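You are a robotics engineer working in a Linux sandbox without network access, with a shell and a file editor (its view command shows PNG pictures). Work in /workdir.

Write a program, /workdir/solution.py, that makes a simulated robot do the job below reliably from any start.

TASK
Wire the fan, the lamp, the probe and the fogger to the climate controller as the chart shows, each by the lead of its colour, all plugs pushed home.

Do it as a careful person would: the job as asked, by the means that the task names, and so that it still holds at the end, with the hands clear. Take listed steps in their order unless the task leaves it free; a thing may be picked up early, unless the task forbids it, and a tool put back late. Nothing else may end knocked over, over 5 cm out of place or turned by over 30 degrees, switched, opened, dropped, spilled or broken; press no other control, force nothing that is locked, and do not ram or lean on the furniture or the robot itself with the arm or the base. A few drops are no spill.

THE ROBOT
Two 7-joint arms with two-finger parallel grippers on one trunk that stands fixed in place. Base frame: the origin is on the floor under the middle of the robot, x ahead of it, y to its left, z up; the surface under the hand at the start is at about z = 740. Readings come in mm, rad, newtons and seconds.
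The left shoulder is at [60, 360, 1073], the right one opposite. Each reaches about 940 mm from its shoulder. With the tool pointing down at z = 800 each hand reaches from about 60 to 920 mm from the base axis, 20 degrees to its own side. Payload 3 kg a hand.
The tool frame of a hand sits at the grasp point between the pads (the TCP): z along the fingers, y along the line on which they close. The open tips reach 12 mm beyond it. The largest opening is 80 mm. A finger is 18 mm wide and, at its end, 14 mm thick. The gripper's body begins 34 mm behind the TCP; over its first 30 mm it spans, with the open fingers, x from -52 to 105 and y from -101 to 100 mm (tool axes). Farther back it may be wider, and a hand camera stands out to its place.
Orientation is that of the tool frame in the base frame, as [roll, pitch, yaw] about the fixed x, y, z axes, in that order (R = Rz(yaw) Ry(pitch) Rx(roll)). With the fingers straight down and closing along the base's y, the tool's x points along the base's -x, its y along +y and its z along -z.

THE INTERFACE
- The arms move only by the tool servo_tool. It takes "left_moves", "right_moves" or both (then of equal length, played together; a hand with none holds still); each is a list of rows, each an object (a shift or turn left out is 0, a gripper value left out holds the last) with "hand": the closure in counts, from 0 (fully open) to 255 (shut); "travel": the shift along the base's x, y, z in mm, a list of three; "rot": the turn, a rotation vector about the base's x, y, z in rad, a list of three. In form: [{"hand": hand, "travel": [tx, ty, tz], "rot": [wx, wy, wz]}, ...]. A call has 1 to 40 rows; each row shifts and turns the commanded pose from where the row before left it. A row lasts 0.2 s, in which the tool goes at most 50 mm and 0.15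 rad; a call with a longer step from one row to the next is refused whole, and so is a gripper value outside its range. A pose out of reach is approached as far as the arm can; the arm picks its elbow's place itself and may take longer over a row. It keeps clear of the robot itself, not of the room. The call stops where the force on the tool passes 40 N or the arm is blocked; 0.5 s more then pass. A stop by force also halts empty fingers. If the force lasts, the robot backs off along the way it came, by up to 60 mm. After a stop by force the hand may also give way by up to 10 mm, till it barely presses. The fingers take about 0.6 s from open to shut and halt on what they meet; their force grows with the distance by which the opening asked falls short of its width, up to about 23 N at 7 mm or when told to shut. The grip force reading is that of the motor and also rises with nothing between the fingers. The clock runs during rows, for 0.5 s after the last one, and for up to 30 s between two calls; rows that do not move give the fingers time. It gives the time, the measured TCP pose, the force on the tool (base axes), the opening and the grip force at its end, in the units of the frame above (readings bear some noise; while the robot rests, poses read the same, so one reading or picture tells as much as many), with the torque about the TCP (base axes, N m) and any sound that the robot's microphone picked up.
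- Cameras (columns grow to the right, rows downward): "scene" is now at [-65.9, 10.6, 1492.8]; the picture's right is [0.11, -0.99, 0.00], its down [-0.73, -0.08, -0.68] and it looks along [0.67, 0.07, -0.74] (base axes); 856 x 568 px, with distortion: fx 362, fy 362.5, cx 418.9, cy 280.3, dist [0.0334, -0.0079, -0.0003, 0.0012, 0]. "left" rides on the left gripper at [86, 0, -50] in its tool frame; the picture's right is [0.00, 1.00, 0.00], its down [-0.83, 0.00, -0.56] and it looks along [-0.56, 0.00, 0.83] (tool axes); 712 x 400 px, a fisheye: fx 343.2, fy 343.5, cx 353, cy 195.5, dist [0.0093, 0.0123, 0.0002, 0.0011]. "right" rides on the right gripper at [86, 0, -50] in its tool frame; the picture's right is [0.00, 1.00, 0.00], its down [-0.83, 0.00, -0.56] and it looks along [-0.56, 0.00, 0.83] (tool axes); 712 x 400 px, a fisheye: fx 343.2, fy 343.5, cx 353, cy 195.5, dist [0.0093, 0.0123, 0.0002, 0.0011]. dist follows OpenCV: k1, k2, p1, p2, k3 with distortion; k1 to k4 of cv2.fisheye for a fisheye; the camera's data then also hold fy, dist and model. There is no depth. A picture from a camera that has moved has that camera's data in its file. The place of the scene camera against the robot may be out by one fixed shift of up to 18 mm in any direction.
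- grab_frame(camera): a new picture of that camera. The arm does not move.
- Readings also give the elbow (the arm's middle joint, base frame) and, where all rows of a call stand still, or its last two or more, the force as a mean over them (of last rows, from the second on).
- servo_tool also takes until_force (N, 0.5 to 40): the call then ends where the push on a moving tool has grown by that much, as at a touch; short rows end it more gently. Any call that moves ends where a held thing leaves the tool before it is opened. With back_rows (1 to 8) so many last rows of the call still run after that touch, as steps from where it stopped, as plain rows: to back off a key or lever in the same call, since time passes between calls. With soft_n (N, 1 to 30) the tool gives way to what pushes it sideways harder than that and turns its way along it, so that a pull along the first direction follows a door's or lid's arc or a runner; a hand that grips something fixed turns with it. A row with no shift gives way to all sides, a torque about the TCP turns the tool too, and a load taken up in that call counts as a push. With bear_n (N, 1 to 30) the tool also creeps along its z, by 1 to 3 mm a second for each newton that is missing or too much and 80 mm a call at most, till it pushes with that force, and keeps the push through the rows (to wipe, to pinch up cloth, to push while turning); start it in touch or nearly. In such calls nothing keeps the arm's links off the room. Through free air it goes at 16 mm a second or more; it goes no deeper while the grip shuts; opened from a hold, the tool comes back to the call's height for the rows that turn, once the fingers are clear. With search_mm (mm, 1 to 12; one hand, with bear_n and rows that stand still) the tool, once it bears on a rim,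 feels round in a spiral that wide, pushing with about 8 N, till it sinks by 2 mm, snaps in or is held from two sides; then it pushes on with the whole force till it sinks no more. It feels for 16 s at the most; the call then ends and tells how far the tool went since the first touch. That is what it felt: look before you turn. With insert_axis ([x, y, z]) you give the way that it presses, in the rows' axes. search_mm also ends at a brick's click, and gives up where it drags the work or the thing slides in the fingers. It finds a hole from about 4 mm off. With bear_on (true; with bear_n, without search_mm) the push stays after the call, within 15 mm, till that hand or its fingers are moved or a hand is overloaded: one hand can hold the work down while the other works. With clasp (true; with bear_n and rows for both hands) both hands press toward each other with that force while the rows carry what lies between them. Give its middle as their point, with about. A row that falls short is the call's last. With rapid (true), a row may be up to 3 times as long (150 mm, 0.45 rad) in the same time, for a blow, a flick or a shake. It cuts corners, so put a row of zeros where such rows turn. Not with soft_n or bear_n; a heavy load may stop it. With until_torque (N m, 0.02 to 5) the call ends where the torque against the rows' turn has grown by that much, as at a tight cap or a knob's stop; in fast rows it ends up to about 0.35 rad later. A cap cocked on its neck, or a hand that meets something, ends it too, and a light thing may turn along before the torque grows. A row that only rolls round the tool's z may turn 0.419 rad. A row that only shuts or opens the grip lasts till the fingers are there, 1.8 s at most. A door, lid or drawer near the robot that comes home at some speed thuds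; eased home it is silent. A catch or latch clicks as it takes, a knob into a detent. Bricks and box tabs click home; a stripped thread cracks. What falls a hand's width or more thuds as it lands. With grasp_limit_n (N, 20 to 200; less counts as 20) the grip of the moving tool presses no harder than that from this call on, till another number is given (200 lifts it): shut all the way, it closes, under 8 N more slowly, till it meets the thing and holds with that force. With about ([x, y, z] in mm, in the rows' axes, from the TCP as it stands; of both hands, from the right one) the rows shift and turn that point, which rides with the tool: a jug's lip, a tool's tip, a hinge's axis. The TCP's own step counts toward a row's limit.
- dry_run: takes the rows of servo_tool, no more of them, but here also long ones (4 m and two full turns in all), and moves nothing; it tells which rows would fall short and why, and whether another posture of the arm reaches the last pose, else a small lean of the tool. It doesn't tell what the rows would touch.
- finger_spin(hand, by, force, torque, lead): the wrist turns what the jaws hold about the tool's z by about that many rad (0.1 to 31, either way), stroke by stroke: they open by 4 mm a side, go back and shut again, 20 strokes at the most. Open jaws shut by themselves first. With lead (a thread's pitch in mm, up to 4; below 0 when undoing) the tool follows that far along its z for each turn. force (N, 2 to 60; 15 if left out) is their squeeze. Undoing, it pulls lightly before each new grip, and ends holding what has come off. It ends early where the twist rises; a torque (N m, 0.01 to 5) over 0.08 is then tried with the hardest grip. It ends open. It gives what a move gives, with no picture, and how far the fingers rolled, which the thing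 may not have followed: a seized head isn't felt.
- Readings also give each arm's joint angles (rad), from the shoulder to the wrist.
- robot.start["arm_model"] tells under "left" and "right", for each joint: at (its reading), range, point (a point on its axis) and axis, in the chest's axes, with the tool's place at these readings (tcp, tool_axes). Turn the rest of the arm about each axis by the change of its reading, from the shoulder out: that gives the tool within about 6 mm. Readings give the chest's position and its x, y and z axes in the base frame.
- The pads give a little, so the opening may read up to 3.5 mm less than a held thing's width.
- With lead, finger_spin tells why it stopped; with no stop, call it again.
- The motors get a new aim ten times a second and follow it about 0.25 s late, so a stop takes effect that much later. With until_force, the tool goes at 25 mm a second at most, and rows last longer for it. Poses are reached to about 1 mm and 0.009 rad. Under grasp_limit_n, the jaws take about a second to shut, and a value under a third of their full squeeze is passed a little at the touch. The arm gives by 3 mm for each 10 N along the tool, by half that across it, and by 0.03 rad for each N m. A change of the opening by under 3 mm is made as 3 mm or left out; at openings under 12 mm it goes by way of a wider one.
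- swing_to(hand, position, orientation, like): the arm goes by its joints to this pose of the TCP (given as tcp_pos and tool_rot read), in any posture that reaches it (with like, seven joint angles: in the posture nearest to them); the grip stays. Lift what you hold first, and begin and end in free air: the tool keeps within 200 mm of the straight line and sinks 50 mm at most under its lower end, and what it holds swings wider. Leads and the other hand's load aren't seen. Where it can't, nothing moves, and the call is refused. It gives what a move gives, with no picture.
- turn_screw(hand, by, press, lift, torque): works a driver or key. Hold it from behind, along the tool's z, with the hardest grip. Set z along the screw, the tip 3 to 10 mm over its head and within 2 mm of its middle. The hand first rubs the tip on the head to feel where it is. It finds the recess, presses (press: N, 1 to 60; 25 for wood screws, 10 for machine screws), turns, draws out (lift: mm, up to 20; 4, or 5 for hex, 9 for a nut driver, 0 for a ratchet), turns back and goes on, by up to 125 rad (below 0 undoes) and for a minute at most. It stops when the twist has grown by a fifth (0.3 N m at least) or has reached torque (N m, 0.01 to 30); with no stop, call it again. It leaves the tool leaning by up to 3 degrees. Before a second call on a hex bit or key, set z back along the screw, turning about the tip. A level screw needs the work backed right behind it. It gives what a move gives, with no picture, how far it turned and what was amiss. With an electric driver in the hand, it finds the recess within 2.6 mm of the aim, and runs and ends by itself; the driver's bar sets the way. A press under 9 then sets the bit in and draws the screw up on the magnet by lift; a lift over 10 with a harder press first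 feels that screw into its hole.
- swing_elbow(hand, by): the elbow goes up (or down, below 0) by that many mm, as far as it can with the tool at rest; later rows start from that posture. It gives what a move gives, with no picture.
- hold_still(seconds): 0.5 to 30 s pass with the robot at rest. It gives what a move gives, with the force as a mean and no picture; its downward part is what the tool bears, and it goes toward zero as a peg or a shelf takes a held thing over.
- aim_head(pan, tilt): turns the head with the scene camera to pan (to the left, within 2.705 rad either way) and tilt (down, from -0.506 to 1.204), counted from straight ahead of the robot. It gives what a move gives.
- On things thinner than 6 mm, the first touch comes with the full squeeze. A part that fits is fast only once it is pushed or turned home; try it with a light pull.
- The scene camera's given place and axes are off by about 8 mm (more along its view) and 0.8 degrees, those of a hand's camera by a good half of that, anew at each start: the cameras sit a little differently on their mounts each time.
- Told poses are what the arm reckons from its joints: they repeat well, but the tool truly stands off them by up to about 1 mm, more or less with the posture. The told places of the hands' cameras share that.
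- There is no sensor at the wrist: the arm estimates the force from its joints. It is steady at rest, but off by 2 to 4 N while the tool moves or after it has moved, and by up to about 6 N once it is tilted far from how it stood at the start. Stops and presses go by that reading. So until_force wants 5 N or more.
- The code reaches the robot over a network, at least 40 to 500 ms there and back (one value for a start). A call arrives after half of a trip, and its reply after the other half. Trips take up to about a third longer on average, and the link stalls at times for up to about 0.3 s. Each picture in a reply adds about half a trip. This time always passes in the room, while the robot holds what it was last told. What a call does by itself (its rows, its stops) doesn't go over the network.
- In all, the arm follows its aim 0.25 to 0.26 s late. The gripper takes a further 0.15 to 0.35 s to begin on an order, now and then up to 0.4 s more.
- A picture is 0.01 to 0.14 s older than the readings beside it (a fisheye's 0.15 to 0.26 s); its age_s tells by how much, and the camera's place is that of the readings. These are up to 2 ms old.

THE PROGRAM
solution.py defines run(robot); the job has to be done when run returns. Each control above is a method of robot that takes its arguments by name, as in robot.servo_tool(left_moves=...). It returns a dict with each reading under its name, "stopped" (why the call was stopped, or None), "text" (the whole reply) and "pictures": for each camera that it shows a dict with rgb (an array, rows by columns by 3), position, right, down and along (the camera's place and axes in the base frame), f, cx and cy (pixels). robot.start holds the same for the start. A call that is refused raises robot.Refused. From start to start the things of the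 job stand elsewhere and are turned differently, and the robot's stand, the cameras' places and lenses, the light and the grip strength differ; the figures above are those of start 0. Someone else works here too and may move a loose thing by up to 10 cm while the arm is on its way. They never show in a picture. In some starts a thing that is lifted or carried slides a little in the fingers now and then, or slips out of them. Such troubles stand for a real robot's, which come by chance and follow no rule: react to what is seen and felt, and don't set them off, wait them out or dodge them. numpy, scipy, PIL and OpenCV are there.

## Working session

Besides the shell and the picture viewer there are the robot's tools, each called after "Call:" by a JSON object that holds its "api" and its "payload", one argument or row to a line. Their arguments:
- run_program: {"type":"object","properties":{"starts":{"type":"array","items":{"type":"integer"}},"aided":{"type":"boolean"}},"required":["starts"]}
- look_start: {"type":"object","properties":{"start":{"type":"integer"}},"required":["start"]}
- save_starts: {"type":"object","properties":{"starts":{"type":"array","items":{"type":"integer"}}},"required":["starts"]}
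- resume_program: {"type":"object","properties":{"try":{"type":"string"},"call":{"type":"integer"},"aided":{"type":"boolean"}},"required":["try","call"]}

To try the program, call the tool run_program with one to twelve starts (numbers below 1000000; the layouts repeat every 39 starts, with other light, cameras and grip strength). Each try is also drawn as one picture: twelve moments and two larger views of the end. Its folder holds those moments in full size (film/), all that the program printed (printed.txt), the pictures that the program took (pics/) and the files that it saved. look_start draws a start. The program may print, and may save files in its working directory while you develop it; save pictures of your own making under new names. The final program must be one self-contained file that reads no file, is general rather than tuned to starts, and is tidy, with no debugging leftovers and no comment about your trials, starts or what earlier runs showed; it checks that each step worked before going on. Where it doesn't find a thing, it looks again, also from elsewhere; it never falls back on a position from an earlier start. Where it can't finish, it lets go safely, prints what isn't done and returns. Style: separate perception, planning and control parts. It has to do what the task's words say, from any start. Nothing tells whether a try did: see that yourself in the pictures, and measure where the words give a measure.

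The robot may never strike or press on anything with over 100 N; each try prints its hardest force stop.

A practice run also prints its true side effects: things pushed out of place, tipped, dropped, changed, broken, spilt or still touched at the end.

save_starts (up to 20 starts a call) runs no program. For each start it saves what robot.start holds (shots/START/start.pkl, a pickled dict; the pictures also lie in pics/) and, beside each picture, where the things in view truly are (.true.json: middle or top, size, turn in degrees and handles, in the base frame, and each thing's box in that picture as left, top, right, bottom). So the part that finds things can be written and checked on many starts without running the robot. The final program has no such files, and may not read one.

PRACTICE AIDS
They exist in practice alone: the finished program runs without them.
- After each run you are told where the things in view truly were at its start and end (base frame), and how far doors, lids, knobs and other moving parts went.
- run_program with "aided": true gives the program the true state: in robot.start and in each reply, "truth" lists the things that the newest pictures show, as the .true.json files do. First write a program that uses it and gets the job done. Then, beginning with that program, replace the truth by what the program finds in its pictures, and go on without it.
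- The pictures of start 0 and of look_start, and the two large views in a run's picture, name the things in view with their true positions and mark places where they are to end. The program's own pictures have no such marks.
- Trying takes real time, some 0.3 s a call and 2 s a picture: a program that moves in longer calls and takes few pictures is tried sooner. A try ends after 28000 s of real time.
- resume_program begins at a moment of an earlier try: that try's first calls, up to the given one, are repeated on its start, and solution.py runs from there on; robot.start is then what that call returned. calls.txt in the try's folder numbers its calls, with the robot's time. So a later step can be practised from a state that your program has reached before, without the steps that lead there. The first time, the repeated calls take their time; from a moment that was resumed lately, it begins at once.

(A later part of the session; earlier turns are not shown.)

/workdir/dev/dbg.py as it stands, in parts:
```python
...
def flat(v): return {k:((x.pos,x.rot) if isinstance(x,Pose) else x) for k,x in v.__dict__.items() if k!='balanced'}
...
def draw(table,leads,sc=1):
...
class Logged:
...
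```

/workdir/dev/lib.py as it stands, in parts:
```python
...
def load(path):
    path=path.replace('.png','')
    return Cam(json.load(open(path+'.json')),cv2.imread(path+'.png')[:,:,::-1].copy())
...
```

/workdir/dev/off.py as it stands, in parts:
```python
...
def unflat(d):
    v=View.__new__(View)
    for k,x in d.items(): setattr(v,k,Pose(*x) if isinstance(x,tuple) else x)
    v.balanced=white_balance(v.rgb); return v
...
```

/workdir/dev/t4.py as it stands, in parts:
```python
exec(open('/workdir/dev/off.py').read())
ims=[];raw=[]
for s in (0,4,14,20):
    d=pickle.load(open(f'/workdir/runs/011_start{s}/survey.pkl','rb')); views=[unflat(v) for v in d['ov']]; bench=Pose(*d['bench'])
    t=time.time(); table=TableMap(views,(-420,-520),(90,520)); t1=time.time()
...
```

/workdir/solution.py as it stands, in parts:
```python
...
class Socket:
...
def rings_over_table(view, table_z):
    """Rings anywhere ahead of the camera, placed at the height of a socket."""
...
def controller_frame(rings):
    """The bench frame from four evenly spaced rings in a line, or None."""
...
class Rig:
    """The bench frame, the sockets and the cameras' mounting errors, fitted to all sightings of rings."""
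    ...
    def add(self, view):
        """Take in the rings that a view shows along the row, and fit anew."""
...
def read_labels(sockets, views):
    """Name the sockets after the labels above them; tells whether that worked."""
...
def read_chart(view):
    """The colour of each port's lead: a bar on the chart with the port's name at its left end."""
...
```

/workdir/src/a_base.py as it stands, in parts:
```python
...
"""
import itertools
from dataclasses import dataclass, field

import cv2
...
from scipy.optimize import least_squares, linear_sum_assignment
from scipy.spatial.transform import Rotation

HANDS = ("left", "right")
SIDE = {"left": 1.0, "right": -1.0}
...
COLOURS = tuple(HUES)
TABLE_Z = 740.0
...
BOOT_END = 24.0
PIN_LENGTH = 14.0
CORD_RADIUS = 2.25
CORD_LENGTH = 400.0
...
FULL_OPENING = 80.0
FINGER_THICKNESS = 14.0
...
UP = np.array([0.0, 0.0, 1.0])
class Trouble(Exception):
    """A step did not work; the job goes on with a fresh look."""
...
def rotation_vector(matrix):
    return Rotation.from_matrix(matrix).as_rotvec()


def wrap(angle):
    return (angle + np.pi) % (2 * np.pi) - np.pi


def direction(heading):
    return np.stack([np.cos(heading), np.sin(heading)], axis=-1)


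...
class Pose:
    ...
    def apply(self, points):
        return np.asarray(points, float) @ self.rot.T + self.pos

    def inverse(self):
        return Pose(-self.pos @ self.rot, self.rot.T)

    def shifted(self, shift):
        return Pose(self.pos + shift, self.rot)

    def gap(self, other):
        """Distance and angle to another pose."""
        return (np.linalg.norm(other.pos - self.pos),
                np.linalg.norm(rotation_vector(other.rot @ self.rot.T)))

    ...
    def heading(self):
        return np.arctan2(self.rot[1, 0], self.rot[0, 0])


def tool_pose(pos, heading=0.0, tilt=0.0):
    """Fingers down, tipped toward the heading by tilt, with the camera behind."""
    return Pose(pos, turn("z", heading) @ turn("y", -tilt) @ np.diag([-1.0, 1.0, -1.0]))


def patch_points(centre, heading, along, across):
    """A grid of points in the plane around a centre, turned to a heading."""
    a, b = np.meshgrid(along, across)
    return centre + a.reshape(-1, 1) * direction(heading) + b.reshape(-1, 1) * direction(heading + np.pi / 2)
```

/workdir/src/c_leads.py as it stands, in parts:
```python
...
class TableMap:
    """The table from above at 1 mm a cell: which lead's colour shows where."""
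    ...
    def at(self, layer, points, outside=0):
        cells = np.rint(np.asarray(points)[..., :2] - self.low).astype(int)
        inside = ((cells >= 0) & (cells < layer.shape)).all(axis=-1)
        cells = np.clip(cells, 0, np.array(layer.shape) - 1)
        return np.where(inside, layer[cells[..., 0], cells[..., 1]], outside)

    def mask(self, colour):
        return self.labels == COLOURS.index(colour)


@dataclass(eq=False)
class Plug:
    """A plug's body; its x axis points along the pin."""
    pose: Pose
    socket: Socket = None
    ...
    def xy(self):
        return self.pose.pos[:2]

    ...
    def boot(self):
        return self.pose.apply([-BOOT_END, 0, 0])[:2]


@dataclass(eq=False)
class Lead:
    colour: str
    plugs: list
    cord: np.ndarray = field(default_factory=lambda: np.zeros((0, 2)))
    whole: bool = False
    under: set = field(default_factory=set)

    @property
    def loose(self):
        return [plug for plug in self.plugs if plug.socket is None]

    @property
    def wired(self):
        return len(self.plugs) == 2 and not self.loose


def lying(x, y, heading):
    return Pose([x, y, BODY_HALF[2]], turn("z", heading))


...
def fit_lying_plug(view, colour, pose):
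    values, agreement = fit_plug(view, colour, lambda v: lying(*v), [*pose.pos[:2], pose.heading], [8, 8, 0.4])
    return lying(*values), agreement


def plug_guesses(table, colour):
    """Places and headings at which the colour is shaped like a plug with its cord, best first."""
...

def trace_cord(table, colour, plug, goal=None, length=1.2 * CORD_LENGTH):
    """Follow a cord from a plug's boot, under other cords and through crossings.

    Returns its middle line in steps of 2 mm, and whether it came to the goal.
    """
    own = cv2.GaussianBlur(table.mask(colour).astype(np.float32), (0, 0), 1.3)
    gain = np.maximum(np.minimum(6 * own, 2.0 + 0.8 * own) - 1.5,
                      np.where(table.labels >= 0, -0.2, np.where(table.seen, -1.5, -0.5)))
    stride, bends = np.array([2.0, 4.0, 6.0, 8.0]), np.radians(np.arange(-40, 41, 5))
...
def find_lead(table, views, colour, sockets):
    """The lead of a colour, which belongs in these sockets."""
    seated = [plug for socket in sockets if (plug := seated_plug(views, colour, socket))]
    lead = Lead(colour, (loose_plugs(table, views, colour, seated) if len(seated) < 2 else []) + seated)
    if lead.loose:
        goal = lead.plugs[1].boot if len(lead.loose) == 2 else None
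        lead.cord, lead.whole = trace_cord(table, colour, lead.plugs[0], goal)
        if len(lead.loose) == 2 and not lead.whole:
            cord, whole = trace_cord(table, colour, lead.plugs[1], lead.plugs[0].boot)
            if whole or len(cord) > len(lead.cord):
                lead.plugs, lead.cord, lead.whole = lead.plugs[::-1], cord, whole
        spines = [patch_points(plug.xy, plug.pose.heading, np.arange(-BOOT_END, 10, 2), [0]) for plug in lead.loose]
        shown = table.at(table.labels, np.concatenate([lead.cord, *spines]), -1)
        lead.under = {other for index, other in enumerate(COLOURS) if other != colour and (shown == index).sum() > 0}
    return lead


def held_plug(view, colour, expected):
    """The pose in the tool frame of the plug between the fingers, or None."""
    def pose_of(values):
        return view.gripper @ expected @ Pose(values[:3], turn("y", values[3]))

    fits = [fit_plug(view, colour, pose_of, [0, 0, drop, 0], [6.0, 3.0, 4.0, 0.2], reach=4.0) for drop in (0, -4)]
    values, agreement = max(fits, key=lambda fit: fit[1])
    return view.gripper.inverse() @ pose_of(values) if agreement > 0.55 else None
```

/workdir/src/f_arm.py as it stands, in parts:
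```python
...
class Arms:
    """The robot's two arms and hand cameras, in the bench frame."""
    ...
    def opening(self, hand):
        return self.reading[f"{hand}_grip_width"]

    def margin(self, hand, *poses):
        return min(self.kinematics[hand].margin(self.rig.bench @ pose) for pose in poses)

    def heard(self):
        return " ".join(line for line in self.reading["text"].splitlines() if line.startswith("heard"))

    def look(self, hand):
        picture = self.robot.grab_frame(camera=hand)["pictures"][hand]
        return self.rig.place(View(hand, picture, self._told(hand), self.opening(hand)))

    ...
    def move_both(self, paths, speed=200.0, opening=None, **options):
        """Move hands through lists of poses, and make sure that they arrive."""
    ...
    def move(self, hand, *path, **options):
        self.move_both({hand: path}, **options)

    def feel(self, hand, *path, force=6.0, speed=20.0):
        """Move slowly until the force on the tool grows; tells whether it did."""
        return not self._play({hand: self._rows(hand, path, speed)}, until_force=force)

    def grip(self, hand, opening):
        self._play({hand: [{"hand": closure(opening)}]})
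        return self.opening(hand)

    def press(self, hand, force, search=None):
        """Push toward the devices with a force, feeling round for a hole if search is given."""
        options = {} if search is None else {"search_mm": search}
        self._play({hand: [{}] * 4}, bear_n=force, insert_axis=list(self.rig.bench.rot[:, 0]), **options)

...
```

```bash
cd /workdir && cut -c1-330 runs/013_start0/log.txt; ls runs/013_start0/pics; python - <<'E'
import cv2,glob
f=sorted(glob.glob('/workdir/runs/013_start0/pics/*left.png'))[-1]
im=cv2.imread(f)[::-1,::-1]
cv2.imwrite('/workdir/view/a.png',cv2.resize(im[100:400,150:560],None,fx=2.5,fy=2.5,interpolation=cv2.INTER_CUBIC))
E
```

```text
1 3.1 servo_tool {'right_moves': 12} ([639.4, -400.2, 794.9], [-0.5, -1.4, 0.4], 24.3)  right joints allow a turn about the tool's z of: [2.793, -4.189]
2 6.3 servo_tool {'right_moves': 13, 'until_force': 8} ([639.4, -400.5, 752.2], [-3.1, -0.4, 3.9], 24.3) STOP stopped in row 13 (right hand): the force on the tool passed its limit at 40 N (the readings are from after the stop); the commanded pose is now the measured one right joints allow a turn about the tool's z of: [2.793, -
3 7.5 servo_tool {'right_moves': 2} ([639.8, -400.1, 781.9], [0.0, -0.8, -1.5], 24.3)  right joints allow a turn about the tool's z of: [2.793, -4.189] | stops so far: 1, the hardest at 40 N
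4 10.1 servo_tool {'right_moves': 9} ([639.1, -400.5, 794.7], [0.7, -1.4, 1.9], 24.3)  right joints allow a turn about the tool's z of: [3.665, -5.061] | stops so far: 1, the hardest at 40 N
5 13.4 servo_tool {'right_moves': 13, 'until_force': 8} ([640.6, -400.8, 754.9], [-0.7, 0.3, 3.1], 24.3) STOP stopped in row 13 (right hand): the force on the tool changed by as much as was asked; the commanded pose now lies on the row's line, as far along as the tool got right joints allow a turn about the tool's z of: [3.491, 
6 15.1 aim_head {'pan': -0.5, 'tilt': 0.8}  stops so far: 1, the hardest at 40 N
7 grab scene
8 19.9 servo_tool {'left_moves': 18} ([599.5, -99.2, 790.6], [0.5, 1.1, -0.2], 80.1)  left joints allow a turn about the tool's z of: [3.142, -3.84] | stops so far: 1, the hardest at 40 N
9 grab left
10 21.4 servo_tool {'right_moves': 2} ([641.3, -400.5, 784.6], [0.8, -0.1, 1.8], 24.3)  right joints allow a turn about the tool's z of: [3.665, -5.061] | stops so far: 1, the hardest at 40 N
11 23.6 servo_tool {'right_moves': 7} ([639.6, -399.6, 795.8], [0.3, -0.8, 2.8], 24.3)  right joints allow a turn about the tool's z of: [3.316, -4.712] | stops so far: 1, the hardest at 40 N
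12 26.9 servo_tool {'right_moves': 13, 'until_force': 8} ([639.0, -399.1, 754.9], [0.2, -1.4, 2.8], 24.3) STOP stopped in row 13 (right hand): the force on the tool changed by as much as was asked; the commanded pose now lies on the row's line, as far along as the tool got right joints allow a turn about the tool's z of: [3.142,
13 28.1 servo_tool {'right_moves': 2} ([639.7, -399.7, 785.3], [1.1, -0.5, 1.2], 24.3)  right joints allow a turn about the tool's z of: [3.316, -4.712] | stops so far: 1, the hardest at 40 N
14 30.2 servo_tool {'right_moves': 7} ([639.6, -400.5, 794.1], [-1.4, -1.3, 3.4], 24.3)  right joints allow a turn about the tool's z of: [2.967, -4.363] | stops so far: 1, the hardest at 40 N
15 33.4 servo_tool {'right_moves': 13, 'until_force': 8} ([639.5, -400.3, 756.3], [0.0, -0.8, 5.6], 24.3) STOP stopped in row 12 (right hand): the force on the tool changed by as much as was asked; the commanded pose now lies on the row's line, as far along as the tool got right joints allow a turn about the tool's z of: [2.793,
16 34.5 servo_tool {'right_moves': 2} ([639.9, -400.4, 786.2], [0.6, -0.1, 1.2], 24.3)  right joints allow a turn about the tool's z of: [2.967, -4.189] | stops so far: 1, the hardest at 40 N
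17 36.5 servo_tool {'right_moves': 7} ([640.2, -400.2, 803.3], [-0.7, -1.0, 2.7], 24.3)  right hand out of reach, approached as far as the arm can: row 6 (row 6: joint 6 at its end (1 is at the shoulder); short by 8.0 mm and 0.0 rad) | right joints allow a turn about the tool's z of: [2.269, -3.84] | stops so far: 1, the hardest
000_left.json
000_left.png
000_right.json
000_right.png
000_scene.json
000_scene.png
009_scene.json
009_scene.png
011_left.json
011_left.png
```

View /workdir/view/a.png

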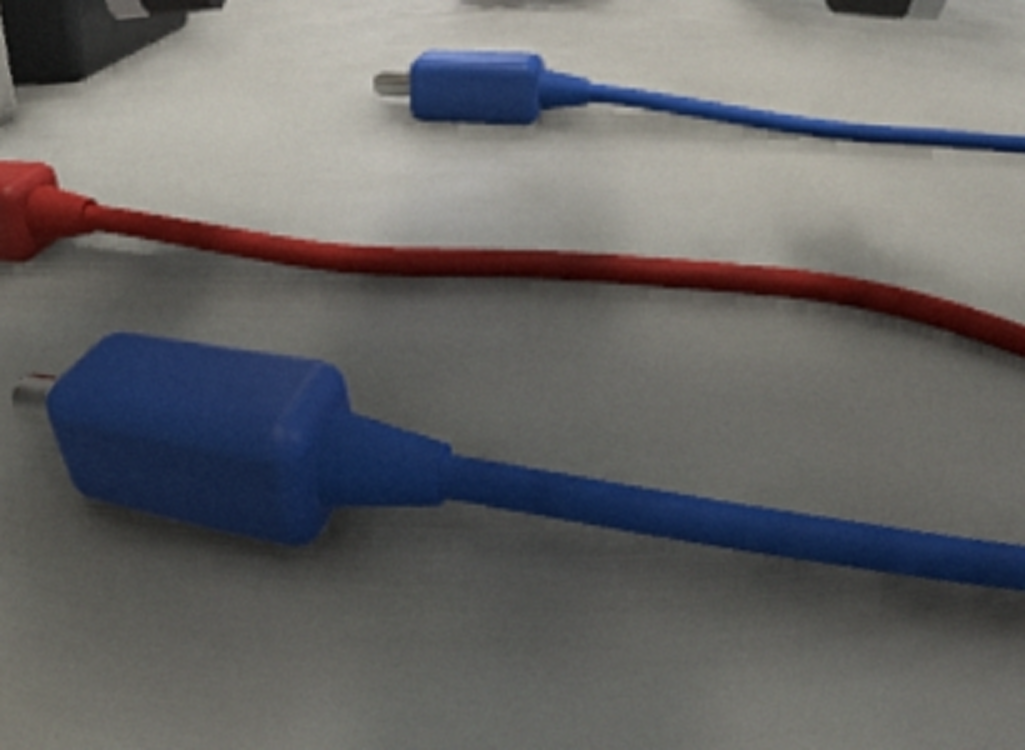

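```bash
cd /workdir && python - <<'E'
p='src/c_leads.py'; s=open(p).read()
s=s.replace('''    def mask(self, colour):
        return self.labels == COLOURS.index(colour)
''','''    def mask(self, colour):
        return self.labels == COLOURS.index(colour)

    def cells(self, colour):
        """Where a colour shows in front of the devices, thinned out."""
        cells = np.argwhere(cv2.blur(self.mask(colour).astype(np.float32), (5, 5))[::2, ::2] > 0.4) * 2 + self.low
        return cells[cells[:, 0] < 0]
''')
s=s.replace('''        return self.pose.apply([-BOOT_END, 0, 0])[:2]
''','''        return self.pose.apply([-BOOT_END, 0, 0])[:2]

    @property
    def points(self):
        """Middle lines of cords that would cover as much table as the plug."""
        return np.concatenate([patch_points(self.xy, self.pose.heading, np.arange(-12, 13, 4), [-5, 5]),
                               patch_points(self.xy, self.pose.heading, [-22, -17, 18, 24], [0])])
''')
s=s.replace('''    colour: str
    plugs: list
    cord: np.ndarray = field(default_factory=lambda: np.zeros((0, 2)))
    whole: bool = False
    under: set = field(default_factory=set)
''','''    """What is seen of a lead.

    The cord runs from the first plug on, and to the second if it is whole.
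    traces are other places where its colour shows; under names the leads that lie on it.
    """
    colour: str
    plugs: list
    cord: np.ndarray = field(default_factory=lambda: np.zeros((0, 2)))
    whole: bool = False
    traces: np.ndarray = field(default_factory=lambda: np.zeros((0, 2)))
    under: set = field(default_factory=set)

    @property
    def points(self):
        return np.concatenate([self.cord, self.traces, *(plug.points for plug in self.plugs)])

    @property
    def seated(self):
        return [plug for plug in self.plugs if plug.socket]
''')
s=s.replace('''        return len(self.plugs) == 2 and not self.loose
''','''        return len(self.seated) == 2
''')
s=s.replace('''(shown == index).sum() > 0}
    return lead
''','''(shown == index).sum() > 0}
    if not lead.whole:
        cells = table.cells(colour)
        lead.traces = cells[distances(cells, lead.points) > 16]
    return lead


def cord_shift(view, colour, stretch):
    """How far a stretch of cord lies off where it was seen before, or None if it is gone."""
    middle = stretch.mean(axis=0)
    table = TableMap([view], middle - 60, middle + 60)
    own = cv2.GaussianBlur(table.mask(colour).astype(np.float32), (0, 0), 1.5)
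    shifts = np.arange(-10, 10.1, 0.5)[:, None] * direction(bearing(stretch[-1] - stretch[0]) + np.pi / 2)
    score = table.at(own, stretch + shifts[:, None]).mean(axis=1)
    return shifts[score.argmax()] if score.max() > 0.45 else None
''')
open(p,'w').write(s)
p='src/a_base.py'; s=open(p).read()
s=s.replace('''@dataclass
class Pose:''','''def bearing(vector):
    return np.arctan2(vector[1], vector[0])


def distances(points, others):
    """From each point to the nearest of the others."""
    return KDTree(others).query(points)[0] if len(others) and len(points) else np.full(len(points), np.inf)


def within_hull(points, corners, margin):
    sides = ConvexHull(corners).equations
    return (points @ sides[:, :2].T + sides[:, 2]).max(axis=1) < margin


@dataclass
class Pose:''')
s=s.replace('''        return np.arctan2(self.rot[1, 0], self.rot[0, 0])''','''        return bearing(self.rot[:, 0])''')
s=s.replace('from scipy.spatial.transform','from scipy.spatial import ConvexHull, KDTree\nfrom scipy.spatial.transform')
s=s.replace('import itertools\n','import itertools\nfrom collections import Counter\n')
open(p,'w').write(s)
E
cat > src/e_plan.py <<'E'


# --------------------------------------------------------------------------
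# Planning: grasps and the order of the work
# --------------------------------------------------------------------------

# A plug is held with the hand tipped forward, so that the hand stays clear of the devices.
PLUG_TILT = np.radians(28)
PLUG_GRIP = tool_pose([-7.5, 0, 8.5], 0, PLUG_TILT)
GRASP_OPENING = 24.0
PINCH_HEIGHT = 12.8
PLUG_CARRY_HEIGHT = 75.0
LEAD_CARRY_HEIGHT = 250.0
TRAVEL_HEIGHT = 250.0
DEVICE_HEIGHT = 205.0
HAND_CORNERS = np.array([(x, side * y, z) for side in (-1, 1) for x, y, z in (
    (-9, 26, 12), (9, 26, 12), (-52, 25, -46), (105, 30, -40), (-25, 101, -34), (25, 101, -34),
    (-32, 101, -95), (32, 101, -95), (-55, 55, -160), (55, 55, -160))])

# A lead that is lowered by its middle comes to lie like this, about the point between its plugs.
LAID_SIDE = np.array([(-24, 48), (-70, 59), (-120, 67), (-160, 52), (-181, 0)])
LAID_PLUG = (43.0, np.radians(-11))
LAID_DEPTH = -LAID_SIDE[-1, 0]
PLACES = [np.array([x, y]) for x in (-95.0, -130.0, -170.0, -210.0) for y in np.arange(-460.0, 461, 20)]


@dataclass
class Wiring:
    """Take a plug and push it into a socket; a plug that is in already is pushed home."""
    hand: str
    colour: str
    plug: Plug
    socket: Socket


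@dataclass
class Carrying:
    """Pinch a stretch of cord, and take it through a list of poses."""
    hand: str
    colour: str
    stretch: np.ndarray
    pinch: Pose
    path: list


def plug_look_pose(pose):
    """From where the hand's camera looks at a plug."""
    return tool_pose(pose.apply([-40, 0, 70]), pose.heading)


def plug_poses(pose):
    """The hand's poses as it looks at a plug, stands over it and holds it."""
    grasp = pose @ PLUG_GRIP
    return plug_look_pose(pose), grasp.shifted((PLUG_CARRY_HEIGHT - grasp.pos[2]) * UP), grasp


def clear_of_devices(*poses):
    corners = np.concatenate([pose.apply(HAND_CORNERS) for pose in poses])
    return ((corners[:, 0] < -4) | (corners[:, 2] > DEVICE_HEIGHT)).all()


def fingers_fit(centre, heading, along, lead, others, margin=0.0):
    """Whether the open fingers find bare table on both sides of a thing."""
    outer = GRASP_OPENING / 2 + FINGER_THICKNESS
    across = np.linspace(-outer, outer, 13)
    whole = patch_points(centre, heading, along, across)
    fingers = patch_points(centre, heading, along, across[np.abs(across) >= GRASP_OPENING / 2])
    return (distances(fingers, lead.points).min() > CORD_RADIUS + 2
            and all(distances(whole, other.points).min() > CORD_RADIUS + 3 + margin for other in others))


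def laid_lead(colour, place):
    """The lead as it will lie when it is put down at a place."""
    corners = np.concatenate([LAID_SIDE, LAID_SIDE[-2::-1] * [1, -1]])
    cord = np.concatenate([np.linspace(a, b, 12) for a, b in zip(corners, corners[1:])]) + place
    plugs = [Plug(lying(place[0], place[1] + side * LAID_PLUG[0], side * LAID_PLUG[1])) for side in (1, -1)]
    return Lead(colour, plugs, cord, whole=True)


def swing_path(centre, outward, radius, angles, heading):
    """Poses on an upright arc, as a cord's end describes it about its other end."""
    return [tool_pose([*(centre + outward * radius * np.cos(angle)), PINCH_HEIGHT + radius * np.sin(angle)], heading)
            for angle in np.radians(angles)]


class Planner:
    """Chooses the next step from how the leads lie."""

    def __init__(self, reaches, targets):
        self.reaches = reaches
        self.targets = {colour: sorted(pair, key=lambda s: -s.pos[1]) for colour, pair in targets.items()}
        self.serving = {socket: [hand for hand in HANDS if reaches(hand, *plug_poses(socket.seat()))]
                        for pair in targets.values() for socket in pair}
        self.setbacks = Counter()

    def next_step(self, leads):
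        """The step to take, or None if there is none."""
        for lead in leads:
            if lead.seated and lead.loose:
                step = self._finishing(lead, leads)
                if step:
                    return step
        loose = [lead for lead in leads if not lead.seated and lead.loose]
        ways = [way for lead in loose for way in self._ways(lead, leads)]
        for _, lead, first, zone, blockers in sorted(ways, key=lambda way: way[0]):
            if blockers:
                steps = (self._parking(blocker, leads, zone) for blocker in blockers if self._on_top(blocker, leads))
            else:
                steps = [first if isinstance(first, Wiring) else self._carrying(lead, leads, first)]
            step = next(filter(None, steps), None)
            if step:
                return step
        loose.sort(key=lambda lead: len(lead.under))
        return next(filter(None, (self._parking(lead, leads) or self._shifting(lead, leads) for lead in loose)), None)

    def note_setback(self, step):
        self.setbacks[step.colour, type(step)] += 1

    def note_success(self, step):
        self.setbacks[step.colour, Wiring] = 0

    def pushing(self, colour, plug):
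        return Wiring(self._hands(plug.socket)[0], colour, plug, plug.socket)

    def _hands(self, socket):
        return sorted(self.serving[socket], key=lambda hand: -SIDE[hand] * socket.pos[1])

    @staticmethod
    def _others(lead, leads):
        return [other for other in leads if other.colour != lead.colour]

    @staticmethod
    def _on_top(lead, leads):
        return not any(other.colour in lead.under and not other.seated for other in leads)

    def _wiring(self, lead, leads, plug, socket, margin=0.0):
        """Wiring this plug to this socket, if a hand can do it."""
        poses = plug_poses(plug.pose)
        if (abs(plug.pose.heading) < np.radians(100) and clear_of_devices(*poses)
                and fingers_fit(poses[-1].pos[:2], plug.pose.heading, np.arange(-10, 16, 5), lead,
                                self._others(lead, leads), margin)):
            for hand in self._hands(socket):
                if self.reaches(hand, *poses):
                    return Wiring(hand, lead.colour, plug, socket)
        return None

    def _first_wiring(self, lead, leads, margin=0.0):
        """The first of a loose lead's two wirings, if both can be done as it lies."""
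        if not lead.whole or max(abs(plug.pose.heading) for plug in lead.plugs) > np.radians(45):
            return None
        plugs, sockets = sorted(lead.plugs, key=lambda plug: -plug.xy[1]), self.targets[lead.colour]
        spans = [np.linalg.norm(socket.pos[:2] - other.xy) for socket, other in zip(sockets, plugs[::-1])]
        if max(spans) > 0.85 * CORD_LENGTH or plugs[0].xy[1] - plugs[1].xy[1] < 50:
            return None
        steps = []
        for plug, socket in zip(plugs, sockets):
            steps.append(self._wiring(lead, leads, plug, socket, margin))
            if steps[-1] is None:
                return None
        return steps[int(np.argmax(spans))]

    def _finishing(self, lead, leads):
        socket = next(s for s in self.targets[lead.colour] if s is not lead.seated[0].socket)
        step = self.setbacks[lead.colour, Wiring] < 3 and self._wiring(lead, leads, lead.loose[0], socket)
        return step or self._shifting(lead, leads)

    def _middle(self, colour):
        return np.array([PLACES[0][0], np.mean([socket.pos[1] for socket in self.targets[colour]])])

    def _zone(self, lead):
        """Corners of the area that a lead sweeps as it is wired."""
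        left, right = (socket.pos[1] for socket in self.targets[lead.colour])
        depth = BOOT_END + np.sqrt(max(CORD_LENGTH ** 2 - (left - right) ** 2, 0.0)) / 2
        final = [(0, left), (0, right), (-0.7 * depth, left), (-0.7 * depth, right), (-depth, (left + right) / 2)]
        return np.concatenate([lead.points, final])

    def _blockers(self, lead, leads, zone):
        """The loose leads that must be moved before a lead is wired within a zone."""
        loose = [other for other in leads if not other.seated and len(other.points)]
        found = [other for other in self._others(lead, loose)
                 if other.colour in lead.under or within_hull(other.points, zone, 15).any()]
        for blocker in found:
            found += [other for other in loose if other.colour in blocker.under and other not in found]
        return found

    def _ways(self, lead, leads):
        """Ways to wire a loose lead: as it lies, or from a better place.

        Each is (moves needed, lead, first wiring or place, zone, blockers).
        """
        wired = [other for other in leads if other.seated]
        if self.setbacks[lead.colour, Wiring] < 2 and not any(other.colour in lead.under for other in wired):
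            step = self._first_wiring(lead, leads)
            if step:
                blockers = self._blockers(lead, leads, self._zone(lead))
                yield len(blockers), lead, step, self._zone(lead), blockers
        for place in sorted(PLACES, key=lambda place: np.abs((place - self._middle(lead.colour)) * [2, 1]).sum())[:80]:
            laid = laid_lead(lead.colour, place)
            if self._can_let_go(laid, wired) and self._first_wiring(laid, wired, margin=12.0):
                blockers = self._blockers(lead, leads, self._zone(laid))
                yield len(blockers) + 0.9, lead, place, self._zone(laid), blockers
                return

    @staticmethod
    def _can_let_go(laid, others):
        middle = laid.cord[len(laid.cord) // 2]
        return all(distances([middle], other.points)[0] > 40 for other in others)

    def _parking(self, lead, leads, zone=None):
        """Carrying a lead to a free place outside a zone, best out of everything's way."""
        others = self._others(lead, leads)
        zones = [self._zone(laid_lead(other.colour, self._middle(other.colour))) for other in others if not other.wired]
        free = []
        for place in PLACES:
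            laid = laid_lead(lead.colour, place)
            if ((zone is None or not within_hull(laid.points, zone, 30).any()) and self._can_let_go(laid, others)
                    and not any(within_hull(other.points, laid.points, 25).any() for other in others)):
                crossed = sum(within_hull(laid.points, other, 30).any() for other in zones)
                free.append((500 * crossed + np.abs((place - self._middle(lead.colour)) * [2, 1]).sum(), place))
        places = [place for _, place in sorted(free, key=lambda item: item[0])]
        return next(filter(None, (self._carrying(lead, leads, place) for place in places[:30:2])), None)

    def _pinches(self, lead, leads, indices):
        """Where the cord can be pinched, as (index, stretch of cord, heading of the cord)."""
        usable = [index for index in indices if 8 <= index < len(lead.cord) - 8]
        skip = 3 * (self.setbacks[lead.colour, Carrying] % 4)
        for index in usable[skip:] + usable[:skip]:
            stretch = lead.cord[index - 7:index + 8]
            heading = bearing(stretch[0] - stretch[-1])
            if fingers_fit(lead.cord[index], heading, [-9, -4, 0, 4, 9], lead, self._others(lead, leads)):
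                yield index, stretch, heading

    def _carrying(self, lead, leads, place):
        """Lifting a whole lead by its middle and laying it down at a place, if a hand can do it."""
        middle = len(lead.cord) // 2 if lead.whole else int(CORD_LENGTH / 4)
        indices = sorted(range(middle - 16, middle + 17, 2), key=lambda index: abs(index - middle))
        ends = np.mean([plug.xy for plug in lead.plugs], axis=0)
        for index, stretch, heading in itertools.islice(self._pinches(lead, leads, indices), 3):
            point, height = lead.cord[index], LEAD_CARRY_HEIGHT + 2 * abs(index - middle)
            radius = np.linalg.norm(point - ends) + 1e-6
            for hand in sorted(HANDS, key=lambda hand: -SIDE[hand] * (point[1] + place[1])):
                across = -SIDE[hand] * np.pi / 2
                start = across + wrap(2 * (heading - across)) / 2
                lift = swing_path(ends, (point - ends) / radius, radius, [15, 30, 45, 60, 75], start)
                for pose in lift:
                    pose.pos[0] = min(pose.pos[0], max(point[0], -110.0))
                lift.append(tool_pose([*lift[-1].pos[:2], height], start))
                lower = [tool_pose([*(place + [20, 0]), height], across), tool_pose([*(place + [10, 0]), 215], across),
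                         *swing_path(place, np.array([-1.0, 0]), LAID_DEPTH, [75, 60, 45, 30, 15, 0.5], across)]
                pinch = tool_pose([*point, PINCH_HEIGHT], start)
                if clear_of_devices(pinch, *lift) and self.reaches(
                        hand, lower[-1], pinch, lower[0], lower[4], lift[1], lift[-1], pinch.shifted(70 * UP)):
                    return Carrying(hand, lead.colour, stretch, pinch, lift + lower)
        return None

    def _shifting(self, lead, leads):
        """Moving a plug that cannot be grasped, by the cord behind it, to lie more handily."""
        plug, others = lead.loose[0], self._others(lead, leads)
        free = [s for s in self.targets[lead.colour] if all(s is not p.socket for p in lead.plugs)]
        socket = min(free, key=lambda s: abs(s.pos[1] - plug.xy[1]))
        swing = np.clip(-plug.pose.heading, -np.pi / 2, np.pi / 2)
        places = [place for place in PLACES if np.linalg.norm(place - plug.xy) > 15 and all(
            np.linalg.norm(place - other.xy) < 0.72 * CORD_LENGTH and abs(place[1] - other.xy[1]) > 60
            for other in lead.seated)]
        places.sort(key=lambda place: np.linalg.norm(place - [-120, socket.pos[1]]))
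        plugs = (Plug(lying(*place, plug.pose.heading + swing)) for place in places)
        plugs = (p for p in plugs if all(distances(p.points, other.points).min() > 35 for other in others))
        for target in itertools.islice(plugs, 0, 12, 2):
            motion = target.pose @ plug.pose.inverse()
            for index, stretch, heading in itertools.islice(self._pinches(lead, leads, range(12, 120, 2)), 0, None, 3):
                for hand, start in itertools.product(self._hands(socket) + list(HANDS), (heading, heading + np.pi)):
                    pinch = tool_pose([*lead.cord[index], PINCH_HEIGHT], start)
                    end = (motion @ pinch).shifted(UP)
                    back = max(plug.xy[0] + 70, 0.0)
                    path = [pinch.shifted([-back, 0, 20]), pinch.shifted([-back, 0, 60]), end.shifted([10, 0, 60]), end]
                    if (clear_of_devices(pinch, *path)
                            and all(distances([end.pos[:2]], other.points)[0] > 35 for other in others)
                            and all(np.linalg.norm(pose.pos[:2] - other.boot) < 0.92 * CORD_LENGTH - 2 * index
                                    for other in lead.seated for pose in path[2:])
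                            and self.reaches(hand, end, pinch, *path[1:3])):
                        return Carrying(hand, lead.colour, stretch, pinch, path)
        return None
E
cat > src/g_job.py <<'E'


# --------------------------------------------------------------------------
# Control: the job
# --------------------------------------------------------------------------

# Stations of the left hand as (x, y, z, heading, tilt in degrees); the right hand's mirror them.
FIRST_STATIONS = [(500, 200, 910, 0, 15), (450, 150, 950, -15, 15), (560, 250, 950, 15, 10), (420, 230, 900, 0, 10)]
RING_STATIONS = [(-150, 170, 130, 0, 15), (-110, 240, 100, 0, 28), (-90, 150, 150, -35, 0), (-120, 190, 130, 35, 15)]
SPARE_RING_STATIONS = [(-120, 280, 120, 0, 15), (-130, 150, 110, -20, 20), (-170, 220, 170, 10, 10)]
CHART_STATIONS = [(-150, 30, 300, 0, 45), (-120, 0, 260, 0, 45), (-150, 100, 320, -15, 40), (-100, -40, 300, 10, 50)]
TABLE_STATIONS = [(-150, 200, 300, 0, -15), (-170, 260, 280, -20, -20), (-130, 170, 260, 15, -20)]
PARKED = (-280, 400, 300, 0, -15)
TABLE_AREA = ((-480, -600), (90, 590))

PLUG_WIDTH = (12.0, 15.2)
CORD_WIDTH = (0.8, 7.0)
PUSH = 22.0
HARDEST_PUSH = 30.0
HOME_TOLERANCE = 1.5
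MOST_STEPS = 45


def station(hand, x, y, z, heading, tilt):
    return tool_pose([x, SIDE[hand] * y, z], SIDE[hand] * np.radians(heading), np.radians(tilt))


class Job:
    def __init__(self, robot):
        self.rig = Rig()
        self.arms = Arms(robot, self.rig)
        self.targets, self.planner = {}, None
        self.home = set()

    # Looking

    def _look_from(self, values):
        self.arms.move_both({hand: [station(hand, *values)] for hand in HANDS}, opening=FULL_OPENING)
        return [self.arms.look(hand) for hand in HANDS]

    def _find_bench(self):
        for values in FIRST_STATIONS:
            views = self._look_from(values)
            for view in views:
                frame = controller_frame(rings_over_table(view, TABLE_Z))
                if frame:
                    self.rig.bench = frame
                    return views
        raise Trouble("the controller was not found")

    def _find_sockets(self):
        views = self._find_bench()
        for view in views:
            self.rig.add(view)
        for count, values in enumerate(RING_STATIONS + SPARE_RING_STATIONS, 1):
            views += self._look_from(values)
            for view in views[-2:]:
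                self.rig.add(view)
            sockets = self.rig.sockets()
            if count >= len(RING_STATIONS) and read_labels(sockets, views):
                return sockets
        raise Trouble("the sockets and their labels could not be made out")

    def _find_chart(self):
        self.arms.move_both({hand: [station(hand, *PARKED)] for hand in HANDS})
        for values in CHART_STATIONS:
            self.arms.move("left", station("left", *values))
            chart = read_chart(self.arms.look("left"))
            if chart:
                return chart
        raise Trouble("the chart could not be read")

    def survey(self):
        sockets = self._find_sockets()
        chart = self._find_chart()
        self.targets = {colour: [s for s in sockets if s.port == port] for port, colour in chart.items()}
        self.planner = Planner(self.arms.reaches, self.targets)

    def find_leads(self):
        """Look over the table, from further stations while a lead is not made out. Ends with the hands parked."""
        views = []
        for values in TABLE_STATIONS:
            views += self._look_from(values)
            views += self._look_from(PARKED) if len(views) == 2 else []
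            table = TableMap(views, *TABLE_AREA)
            leads = [find_lead(table, views, colour, sockets) for colour, sockets in self.targets.items()]
            if all(lead.whole or (lead.seated and len(lead.plugs) == 2) for lead in leads):
                break
        self.park()
        return leads

    def _is_home(self, hand, colour, socket):
        """Look closely at a socket, and note whether its plug is home."""
        plug = seated_plug([self.arms.look(hand)], colour, socket)
        self.home.discard(socket)
        if plug and plug.pose.pos[0] > socket.seat().pos[0] - HOME_TOLERANCE:
            self.home.add(socket)
        return plug

    # Handling

    def _go_over(self, hand, pose, opening):
        """Go to a pose near the table from above."""
        here = self.arms.pose(hand)
        above = [p.shifted(max(TRAVEL_HEIGHT - p.pos[2], 0.0) * UP) for p in (here, pose)]
        self.arms.move(hand, *above, pose, opening=opening)

    def _come_down(self, hand, pose):
        """Lower the open fingers to a pose just over the table."""
        self.arms.move(hand, pose.shifted(18 * UP), speed=100)
        self.arms.feel(hand, pose, speed=12)
        if self.arms.pose(hand).pos[2] > pose.pos[2] + 2.5:
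            raise Trouble("something is under the fingers")

    def _check_hold(self, hand, width, thing):
        if not width[0] < self.arms.opening(hand) < width[1]:
            raise Trouble(f"the {thing} is not held well: the fingers are {self.arms.opening(hand):.1f} mm apart")

    def carry(self, step):
        hand = step.hand
        self._go_over(hand, step.pinch.shifted(70 * UP), GRASP_OPENING)
        shift = cord_shift(self.arms.look(hand), step.colour, step.stretch)
        if shift is None:
            raise Trouble(f"the {step.colour} cord is no longer where it was")
        self._come_down(hand, step.pinch.shifted([*shift, 0]))
        self.arms.grip(hand, 0)
        self._check_hold(hand, CORD_WIDTH, "cord")
        self.arms.move(hand, *step.path, speed=100)
        self._check_hold(hand, CORD_WIDTH, "cord")
        self.arms.grip(hand, GRASP_OPENING)

    def _pick(self, step):
        """Take a plug off the table; returns its pose in the tool frame."""
        hand, pose = step.hand, step.plug.pose
        self._go_over(hand, plug_look_pose(pose), GRASP_OPENING)
        pose = lying_plug_near(self.arms.look(hand), step.colour, pose)
        if pose is None:
            raise Trouble(f"the {step.colour} plug is no longer where it was")
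        _, above, grasp = plug_poses(pose)
        self.arms.move(hand, above, speed=120)
        self._come_down(hand, grasp)
        self.arms.grip(hand, 0)
        self._check_hold(hand, PLUG_WIDTH, "plug")
        self.arms.move(hand, above, speed=100)

    def _held(self, step):
        """The pose of the held plug in the tool frame, if it sits well enough to be pushed in."""
        self._check_hold(step.hand, PLUG_WIDTH, "plug")
        held = held_plug(self.arms.look(step.hand), step.colour, PLUG_GRIP.inverse())
        return PLUG_GRIP.inverse()

    def _push_home(self, hand, home):
        for force, search in ((PUSH, 4.0), (HARDEST_PUSH, None)):
            self.arms.press(hand, force, search)
            if "snap" in self.arms.heard():
                return
        if self.arms.pose(hand).pos[0] < home.pos[0] - 3:
            raise Trouble("the plug did not go in")

    def wire(self, step):
        hand, seat = step.hand, step.socket.seat()
        self._pick(step)
        before = (seat @ PLUG_GRIP).shifted([-PIN_LENGTH - 12, 0, 0])
        self.arms.move(hand, before.shifted([-15, 0, PLUG_CARRY_HEIGHT - before.pos[2]]), before, speed=100)
        home = seat @ self._held(step).inverse()
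        self.arms.move(hand, home.shifted([-PIN_LENGTH - 6, 0, 0]), speed=50)
        self.arms.feel(hand, home.shifted([-2, 0, 0]), speed=8)
        self._push_home(hand, home)
        self.arms.grip(hand, GRASP_OPENING)
        self.arms.move(hand, self.arms.pose(hand).shifted([-8, 0, 35]), plug_look_pose(seat), speed=100)
        self._is_home(hand, step.colour, step.socket)

    def let_go(self, hand):
        """Put down what the hand may hold, clear of the devices, and open it."""
        pose = self.arms.pose(hand)
        if CORD_WIDTH[0] < self.arms.opening(hand) < GRASP_OPENING - 3:
            back = pose.shifted([min(-90 - pose.pos[0], 0.0), 0, 0])
            self.arms.feel(hand, back, force=15)
            pose = self.arms.pose(hand)
            self.arms.feel(hand, pose.shifted((PINCH_HEIGHT + 4 - pose.pos[2]) * UP))
        if self.arms.opening(hand) < GRASP_OPENING - 3:
            self.arms.grip(hand, GRASP_OPENING)

    def rise(self, hand):
        pose = self.arms.pose(hand)
        if pose.pos[2] < TRAVEL_HEIGHT:
            self.arms.move(hand, pose.shifted([0, 0, 50]), tool_pose([min(pose.pos[0], -90), pose.pos[1], TRAVEL_HEIGHT],
                                                                    bearing(-pose.rot[:, 0])))

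    def park(self):
        paths = {hand: [station(hand, *PARKED)] for hand in HANDS}
        if any(self.arms.pose(hand).gap(path[0])[0] > 10 for hand, path in paths.items()):
            self.arms.move_both(paths)

    def take_step(self, step):
        try:
            (self.wire if isinstance(step, Wiring) else self.carry)(step)
            self.planner.note_success(step)
        except Trouble as trouble:
            print(f"{step.colour} lead: {trouble}")
            self.planner.note_setback(step)
            self.let_go(step.hand)
        self.rise(step.hand)
        self.arms.move(step.hand, station(step.hand, *TABLE_STATIONS[0]))

    def wire_all(self):
        for _ in range(MOST_STEPS):
            leads = self.find_leads()
            step = self.planner.next_step(leads)
            if step is None:
                return
            self.take_step(step)


def run(robot):
    job = Job(robot)
    job.survey()
    job.wire_all()
E
python - <<'E'
p='/workdir/src/f_arm.py'; s=open(p).read()
s=s.replace('''    def margin(self, hand, *poses):
        return min(self.kinematics[hand].margin(self.rig.bench @ pose) for pose in poses)
''','''    def reaches(self, hand, *poses):
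        return all(self.kinematics[hand].margin(self.rig.bench @ pose) > 0.03 for pose in poses)
''').replace("force=6.0, speed=20.0","force=8.0, speed=20.0")
open(p,'w').write(s)
p='/workdir/src/c_leads.py'; s=open(p).read()
s=s.replace('''def trace_cord(''','''def lying_plug_near(view, colour, pose):
    """A plug's exact pose from a close view, or None if none lies near the pose."""
    table = TableMap([view], pose.pos[:2] - 60, pose.pos[:2] + 60)
    fits = [fit_lying_plug(view, colour, guess) for guess in [pose] + plug_guesses(table, colour)[:2]]
    found, agreement = max(fits, key=lambda fit: fit[1])
    distance, angle = found.gap(pose)
    return found if agreement > 0.5 and distance < 10 and angle < 0.5 else None


def trace_cord(''')
open(p,'w').write(s)
E
cat > dev/hooks.py <<'E'

def _install(robot):
    G=globals(); cnt=Counter(); st={}
    def say(*a): print(*a); print('##',*a,file=robot.f,flush=True)
    def note(*a): print('##',*a,file=robot.f,flush=True)
    def keep(name,view,**k):
        cnt[name]+=1; pickle.dump({'view':flat(view),'bench':(st['job'].rig.bench.pos,st['job'].rig.bench.rot),'truth':robot.truth,**k},open(f'{name}{cnt[name]:02d}.pkl','wb'))
    def truth_err(colour,pose):
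        ts=[t for t in robot.truth or [] if t['name']==colour+' plug']
        if not ts or pose is None: return ''
        q=st['job'].rig.bench@pose; t=min(ts,key=lambda t:np.linalg.norm(t['centre']-q.pos))
        return np.r_[(q.apply([2 if colour=='green' else 0,0,0])-t['centre'])@q.rot,np.degrees(wrap(q.heading-np.radians(t['yaw']+90)))]
    ji=Job.__init__
    def init(s,r): ji(s,r); st['job']=s
    Job.__init__=init
    fl=G['find_lead']
    def find_lead(table,views,*a): st['table'],st['views']=table,views; return fl(table,views,*a)
    G['find_lead']=find_lead
    ns=Planner.next_step
    def next_step(s,leads):
        t=time.process_time(); step=ns(s,leads); t=time.process_time()-t
        cnt['map']+=1; im=draw(st['table'],leads); tb=st['table']
        px=lambda p:tuple(int(v) for v in (np.array(tb.labels.shape)-1-(np.asarray(p)[:2]-tb.low))[::-1])
        if isinstance(step,Wiring): cv2.arrowedLine(im,px(step.plug.xy),px(step.socket.pos),(0,200,200),2); d=f'wire {step.hand} {step.colour} {step.plug.xy} {np.degrees(step.plug.pose.heading):.0f} -> {step.socket.pos[1]:.0f}'
        elif step: cv2.arrowedLine(im,px(step.pinch.pos),px(step.path[-1].pos),(200,0,200),2); d=f'{"carry" if len(step.path)>6 else "SHIFT"} {step.hand} {step.colour} {step.pinch.pos[:2]} -> {step.path[-1].pos[:2]}'
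        else: d='none'
        cv2.imwrite(f'map{cnt["map"]:02d}.png',im[:,:,::-1])
        pickle.dump({'views':[flat(v) for v in st['views']],'bench':(st['job'].rig.bench.pos,st['job'].rig.bench.rot),'targets':{c:[x.pos for x in p] for c,p in s.targets.items()},'setbacks':{(c,k.__name__):n for (c,k),n in s.setbacks.items()}},open(f'map{cnt["map"]:02d}.pkl','wb'))
        note(f'[{cnt["map"]}] call {robot.n} views {len(st["views"])} plan {t:.1f}s',d,'|',' '.join(f'{l.colour[0]}{len(l.seated)}{len(l.loose)}{"w" if l.whole else ""}{"".join("<"+u[0] for u in l.under)}' for l in leads))
        st.setdefault('seq',[]).append(d.split()[0][0]+(step.colour[0].upper() if step else ''))
        return step
    Planner.next_step=next_step
    lp=G['lying_plug_near']
    def lying_plug_near(view,colour,pose):
        r=lp(view,colour,pose); keep('near',view,colour=colour,pose=(pose.pos,pose.rot))
        note('near',colour,None if r is None else (r.pos-pose.pos,round(np.degrees(wrap(r.heading-pose.heading)),1),round(fit_lying_plug(view,colour,r)[1],2)),'err',truth_err(colour,r)); return r
    G['lying_plug_near']=lying_plug_near
    hp=G['held_plug']
    def held_plug(view,colour,exp):
        r=hp(view,colour,exp); keep('held',view,colour=colour)
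        if r is None: note('held None')
        else: d=exp.inverse()@r; note('held',d.pos,np.degrees(rotation_vector(d.rot)),'err',truth_err(colour,view.gripper@r))
        note('  nominal err',truth_err(colour,view.gripper@exp))
        return r
    G['held_plug']=held_plug
    sp=G['seated_plug']
    def seated_plug(views,colour,socket):
        r=sp(views,colour,socket)
        if len(views)==1:
            keep('seat',views[0],colour=colour,socket=socket.pos); note('seat',colour,round(socket.pos[1]),None if r is None else r.pose.pos-socket.seat().pos,'true',truth_err(colour,socket.seat()))
        return r
    G['seated_plug']=seated_plug
    return st
_run=run
def run(robot):
    robot=Logged(robot); st=_install(robot)
    _p=print
    def both(*a,**k):
        _p(*a,**k)
        if 'file' not in k: _p('## !!',*a,file=robot.f,flush=True)
    globals()['print']=both
    try: _run(robot)
    finally: _p(' '.join(st.get('seq',[])),'home',len(st['job'].home))
E
cat > build.sh <<'E'
#!/bin/sh
cd /workdir
if [ "$1" = final ]; then cat src/*.py > solution.py; else cat src/*.py dev/dbg.py dev/hooks.py > solution.py; fi
python -m py_compile solution.py && rm -rf __pycache__
E
chmod +x build.sh; ./build.sh
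cat >> dev/off.py <<'E'
def offline_planner(d,start=0):
    st=pickle.load(open(f'/workdir/shots/{start}/start.pkl','rb'))
    class R: pass
    r=R(); r.start=st; rig=Rig(); rig.bench=Pose(*d['bench']); arms=Arms(r,rig)
    targets={c:[Socket(p,abs(p[1])<100) for p in ps] for c,ps in d['targets'].items()}
    return Planner(arms.reaches,targets),targets,arms
E
cat > dev/t5.py <<'E'
exec(open('/workdir/dev/off.py').read())
for s in (0,4,14,20):
    d=pickle.load(open(f'/workdir/runs/011_start{s}/survey.pkl','rb')); views=[unflat(v) for v in d['ov']]
    so=sorted(d['sockets'],key=lambda p:-p[1]); d['targets']={'blue':[so[1],so[2]],'yellow':[so[0],so[3]],'green':[so[4],so[7]],'red':[so[5],so[6]]}
    pl,tg,arms=offline_planner(d,s); table=TableMap(views,*TABLE_AREA)
    leads=[find_lead(table,views,c,tg[c]) for c in tg]
    print({round(k.pos[1]):v for k,v in pl.serving.items()})
    for k in range(12):
        t=time.time(); st=pl.next_step(leads); t=time.time()-t
        if st is None: break
        i=[l.colour for l in leads].index(st.colour)
        if isinstance(st,Wiring):
            a,b=[x.pos for x in pl.targets[st.colour]]; dep=38+np.sqrt(400**2-(a[1]-b[1])**2)/2*.88; u=np.linspace(0,np.pi,150)
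            leads[i]=Lead(st.colour,[Plug(x.seat(),x) for x in tg[st.colour]],np.c_[-dep*np.sin(u)**.7,(a[1]+b[1])/2+(a[1]-b[1])/2*np.cos(u)]); print('  wire',st.colour,st.hand,round(st.socket.pos[1]),round(t,1))
        else:
            pc=st.path[-1].pos[:2]+[LAID_DEPTH,0]; l=laid_lead(st.colour,pc); c=l.cord; sarc=np.r_[0,np.cumsum(np.linalg.norm(np.diff(c,axis=0),axis=1))]; q=np.arange(0,sarc[-1],2); l.cord=np.c_[np.interp(q,sarc,c[:,0]),np.interp(q,sarc,c[:,1])]
            leads[i]=l; print('  carry',st.colour,st.hand,pc,round(t,1))
        for l in leads: l.under.discard(st.colour)
E
python dev/t5.py
```

```text
{172: ['left'], 63: ['left', 'right'], 282: ['left'], 19: ['left', 'right'], -25: ['left', 'right'], -289: ['right'], -69: ['left', 'right'], -179: ['left', 'right']}
  carry blue left [-95. 380.] 0.4
  wire red right -179 0.1
  carry yellow right [ -95. -460.] 0.3
  carry green left [-170. -240.] 0.6
  wire green right -25 0.1
  carry blue left [-95. 120.] 0.0
  wire blue left 63 0.0
  carry yellow right [ 2.5 21.4] 1.3
  carry yellow left [-95. 260.] 0.1
  wire yellow left 19 0.1
{179: ['left'], 70: ['left', 'right'], 289: ['left'], 26: ['left', 'right'], -18: ['left', 'right'], -282: ['right'], -63: ['left', 'right'], -172: ['left', 'right']}
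  carry green left [-95. 380.] 0.7
  carry blue left [-95. 120.] 0.1
  carry blue left [-95. 120.] 0.1
  carry blue left [-95. 120.] 0.1
  carry blue left [-95. 120.] 0.1
  carry blue left [-95. 120.] 0.1
  carry blue left [-95. 120.] 0.1
  carry blue left [-95. 120.] 0.1
  carry blue left [-95. 120.] 0.1
  carry blue left [-95. 120.] 0.1
  carry blue left [-95. 120.] 0.1
  carry blue left [-95. 120.] 0.1
{180: ['left'], 70: ['left', 'right'], 291: ['left'], 26: ['left', 'right'], -18: ['left', 'right'], -281: ['right'], -62: ['left', 'right'], -171: ['left', 'right']}
  carry blue right [ -95. -380.] 0.3
  carry red right [ -95. -120.] 0.1
  wire red right -62 0.1
  carry yellow right [-210. -220.] 0.3
  carry green left [-95. 380.] 0.3
  carry yellow left [-95. 160.] 0.1
  wire yellow left 26 0.1
  carry blue right [-210.   40.] 0.3
  wire blue left 180 0.1
  carry green left [-170. -240.] 0.8
  wire green right -18 0.1
{180: ['left'], 71: ['left'], 290: ['left'], 27: ['left', 'right'], -18: ['left', 'right'], -280: ['right'], -62: ['left', 'right'], -170: ['left', 'right']}
  carry green right [ -95. -380.] 0.3
  carry blue left [-95. 380.] 0.9
  carry blue left [-95. 380.] 1.6
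  carry blue left [-95. 380.] 1.6
  carry blue left [-95. 380.] 1.6
  carry blue left [-95. 380.] 1.7
  carry blue left [-95. 380.] 1.6
  carry blue left [-95. 380.] 1.6
  carry blue left [-95. 380.] 1.7
  carry blue left [-95. 380.] 1.7
  carry blue left [-95. 380.] 1.7
  carry blue left [-95. 380.] 1.6
```

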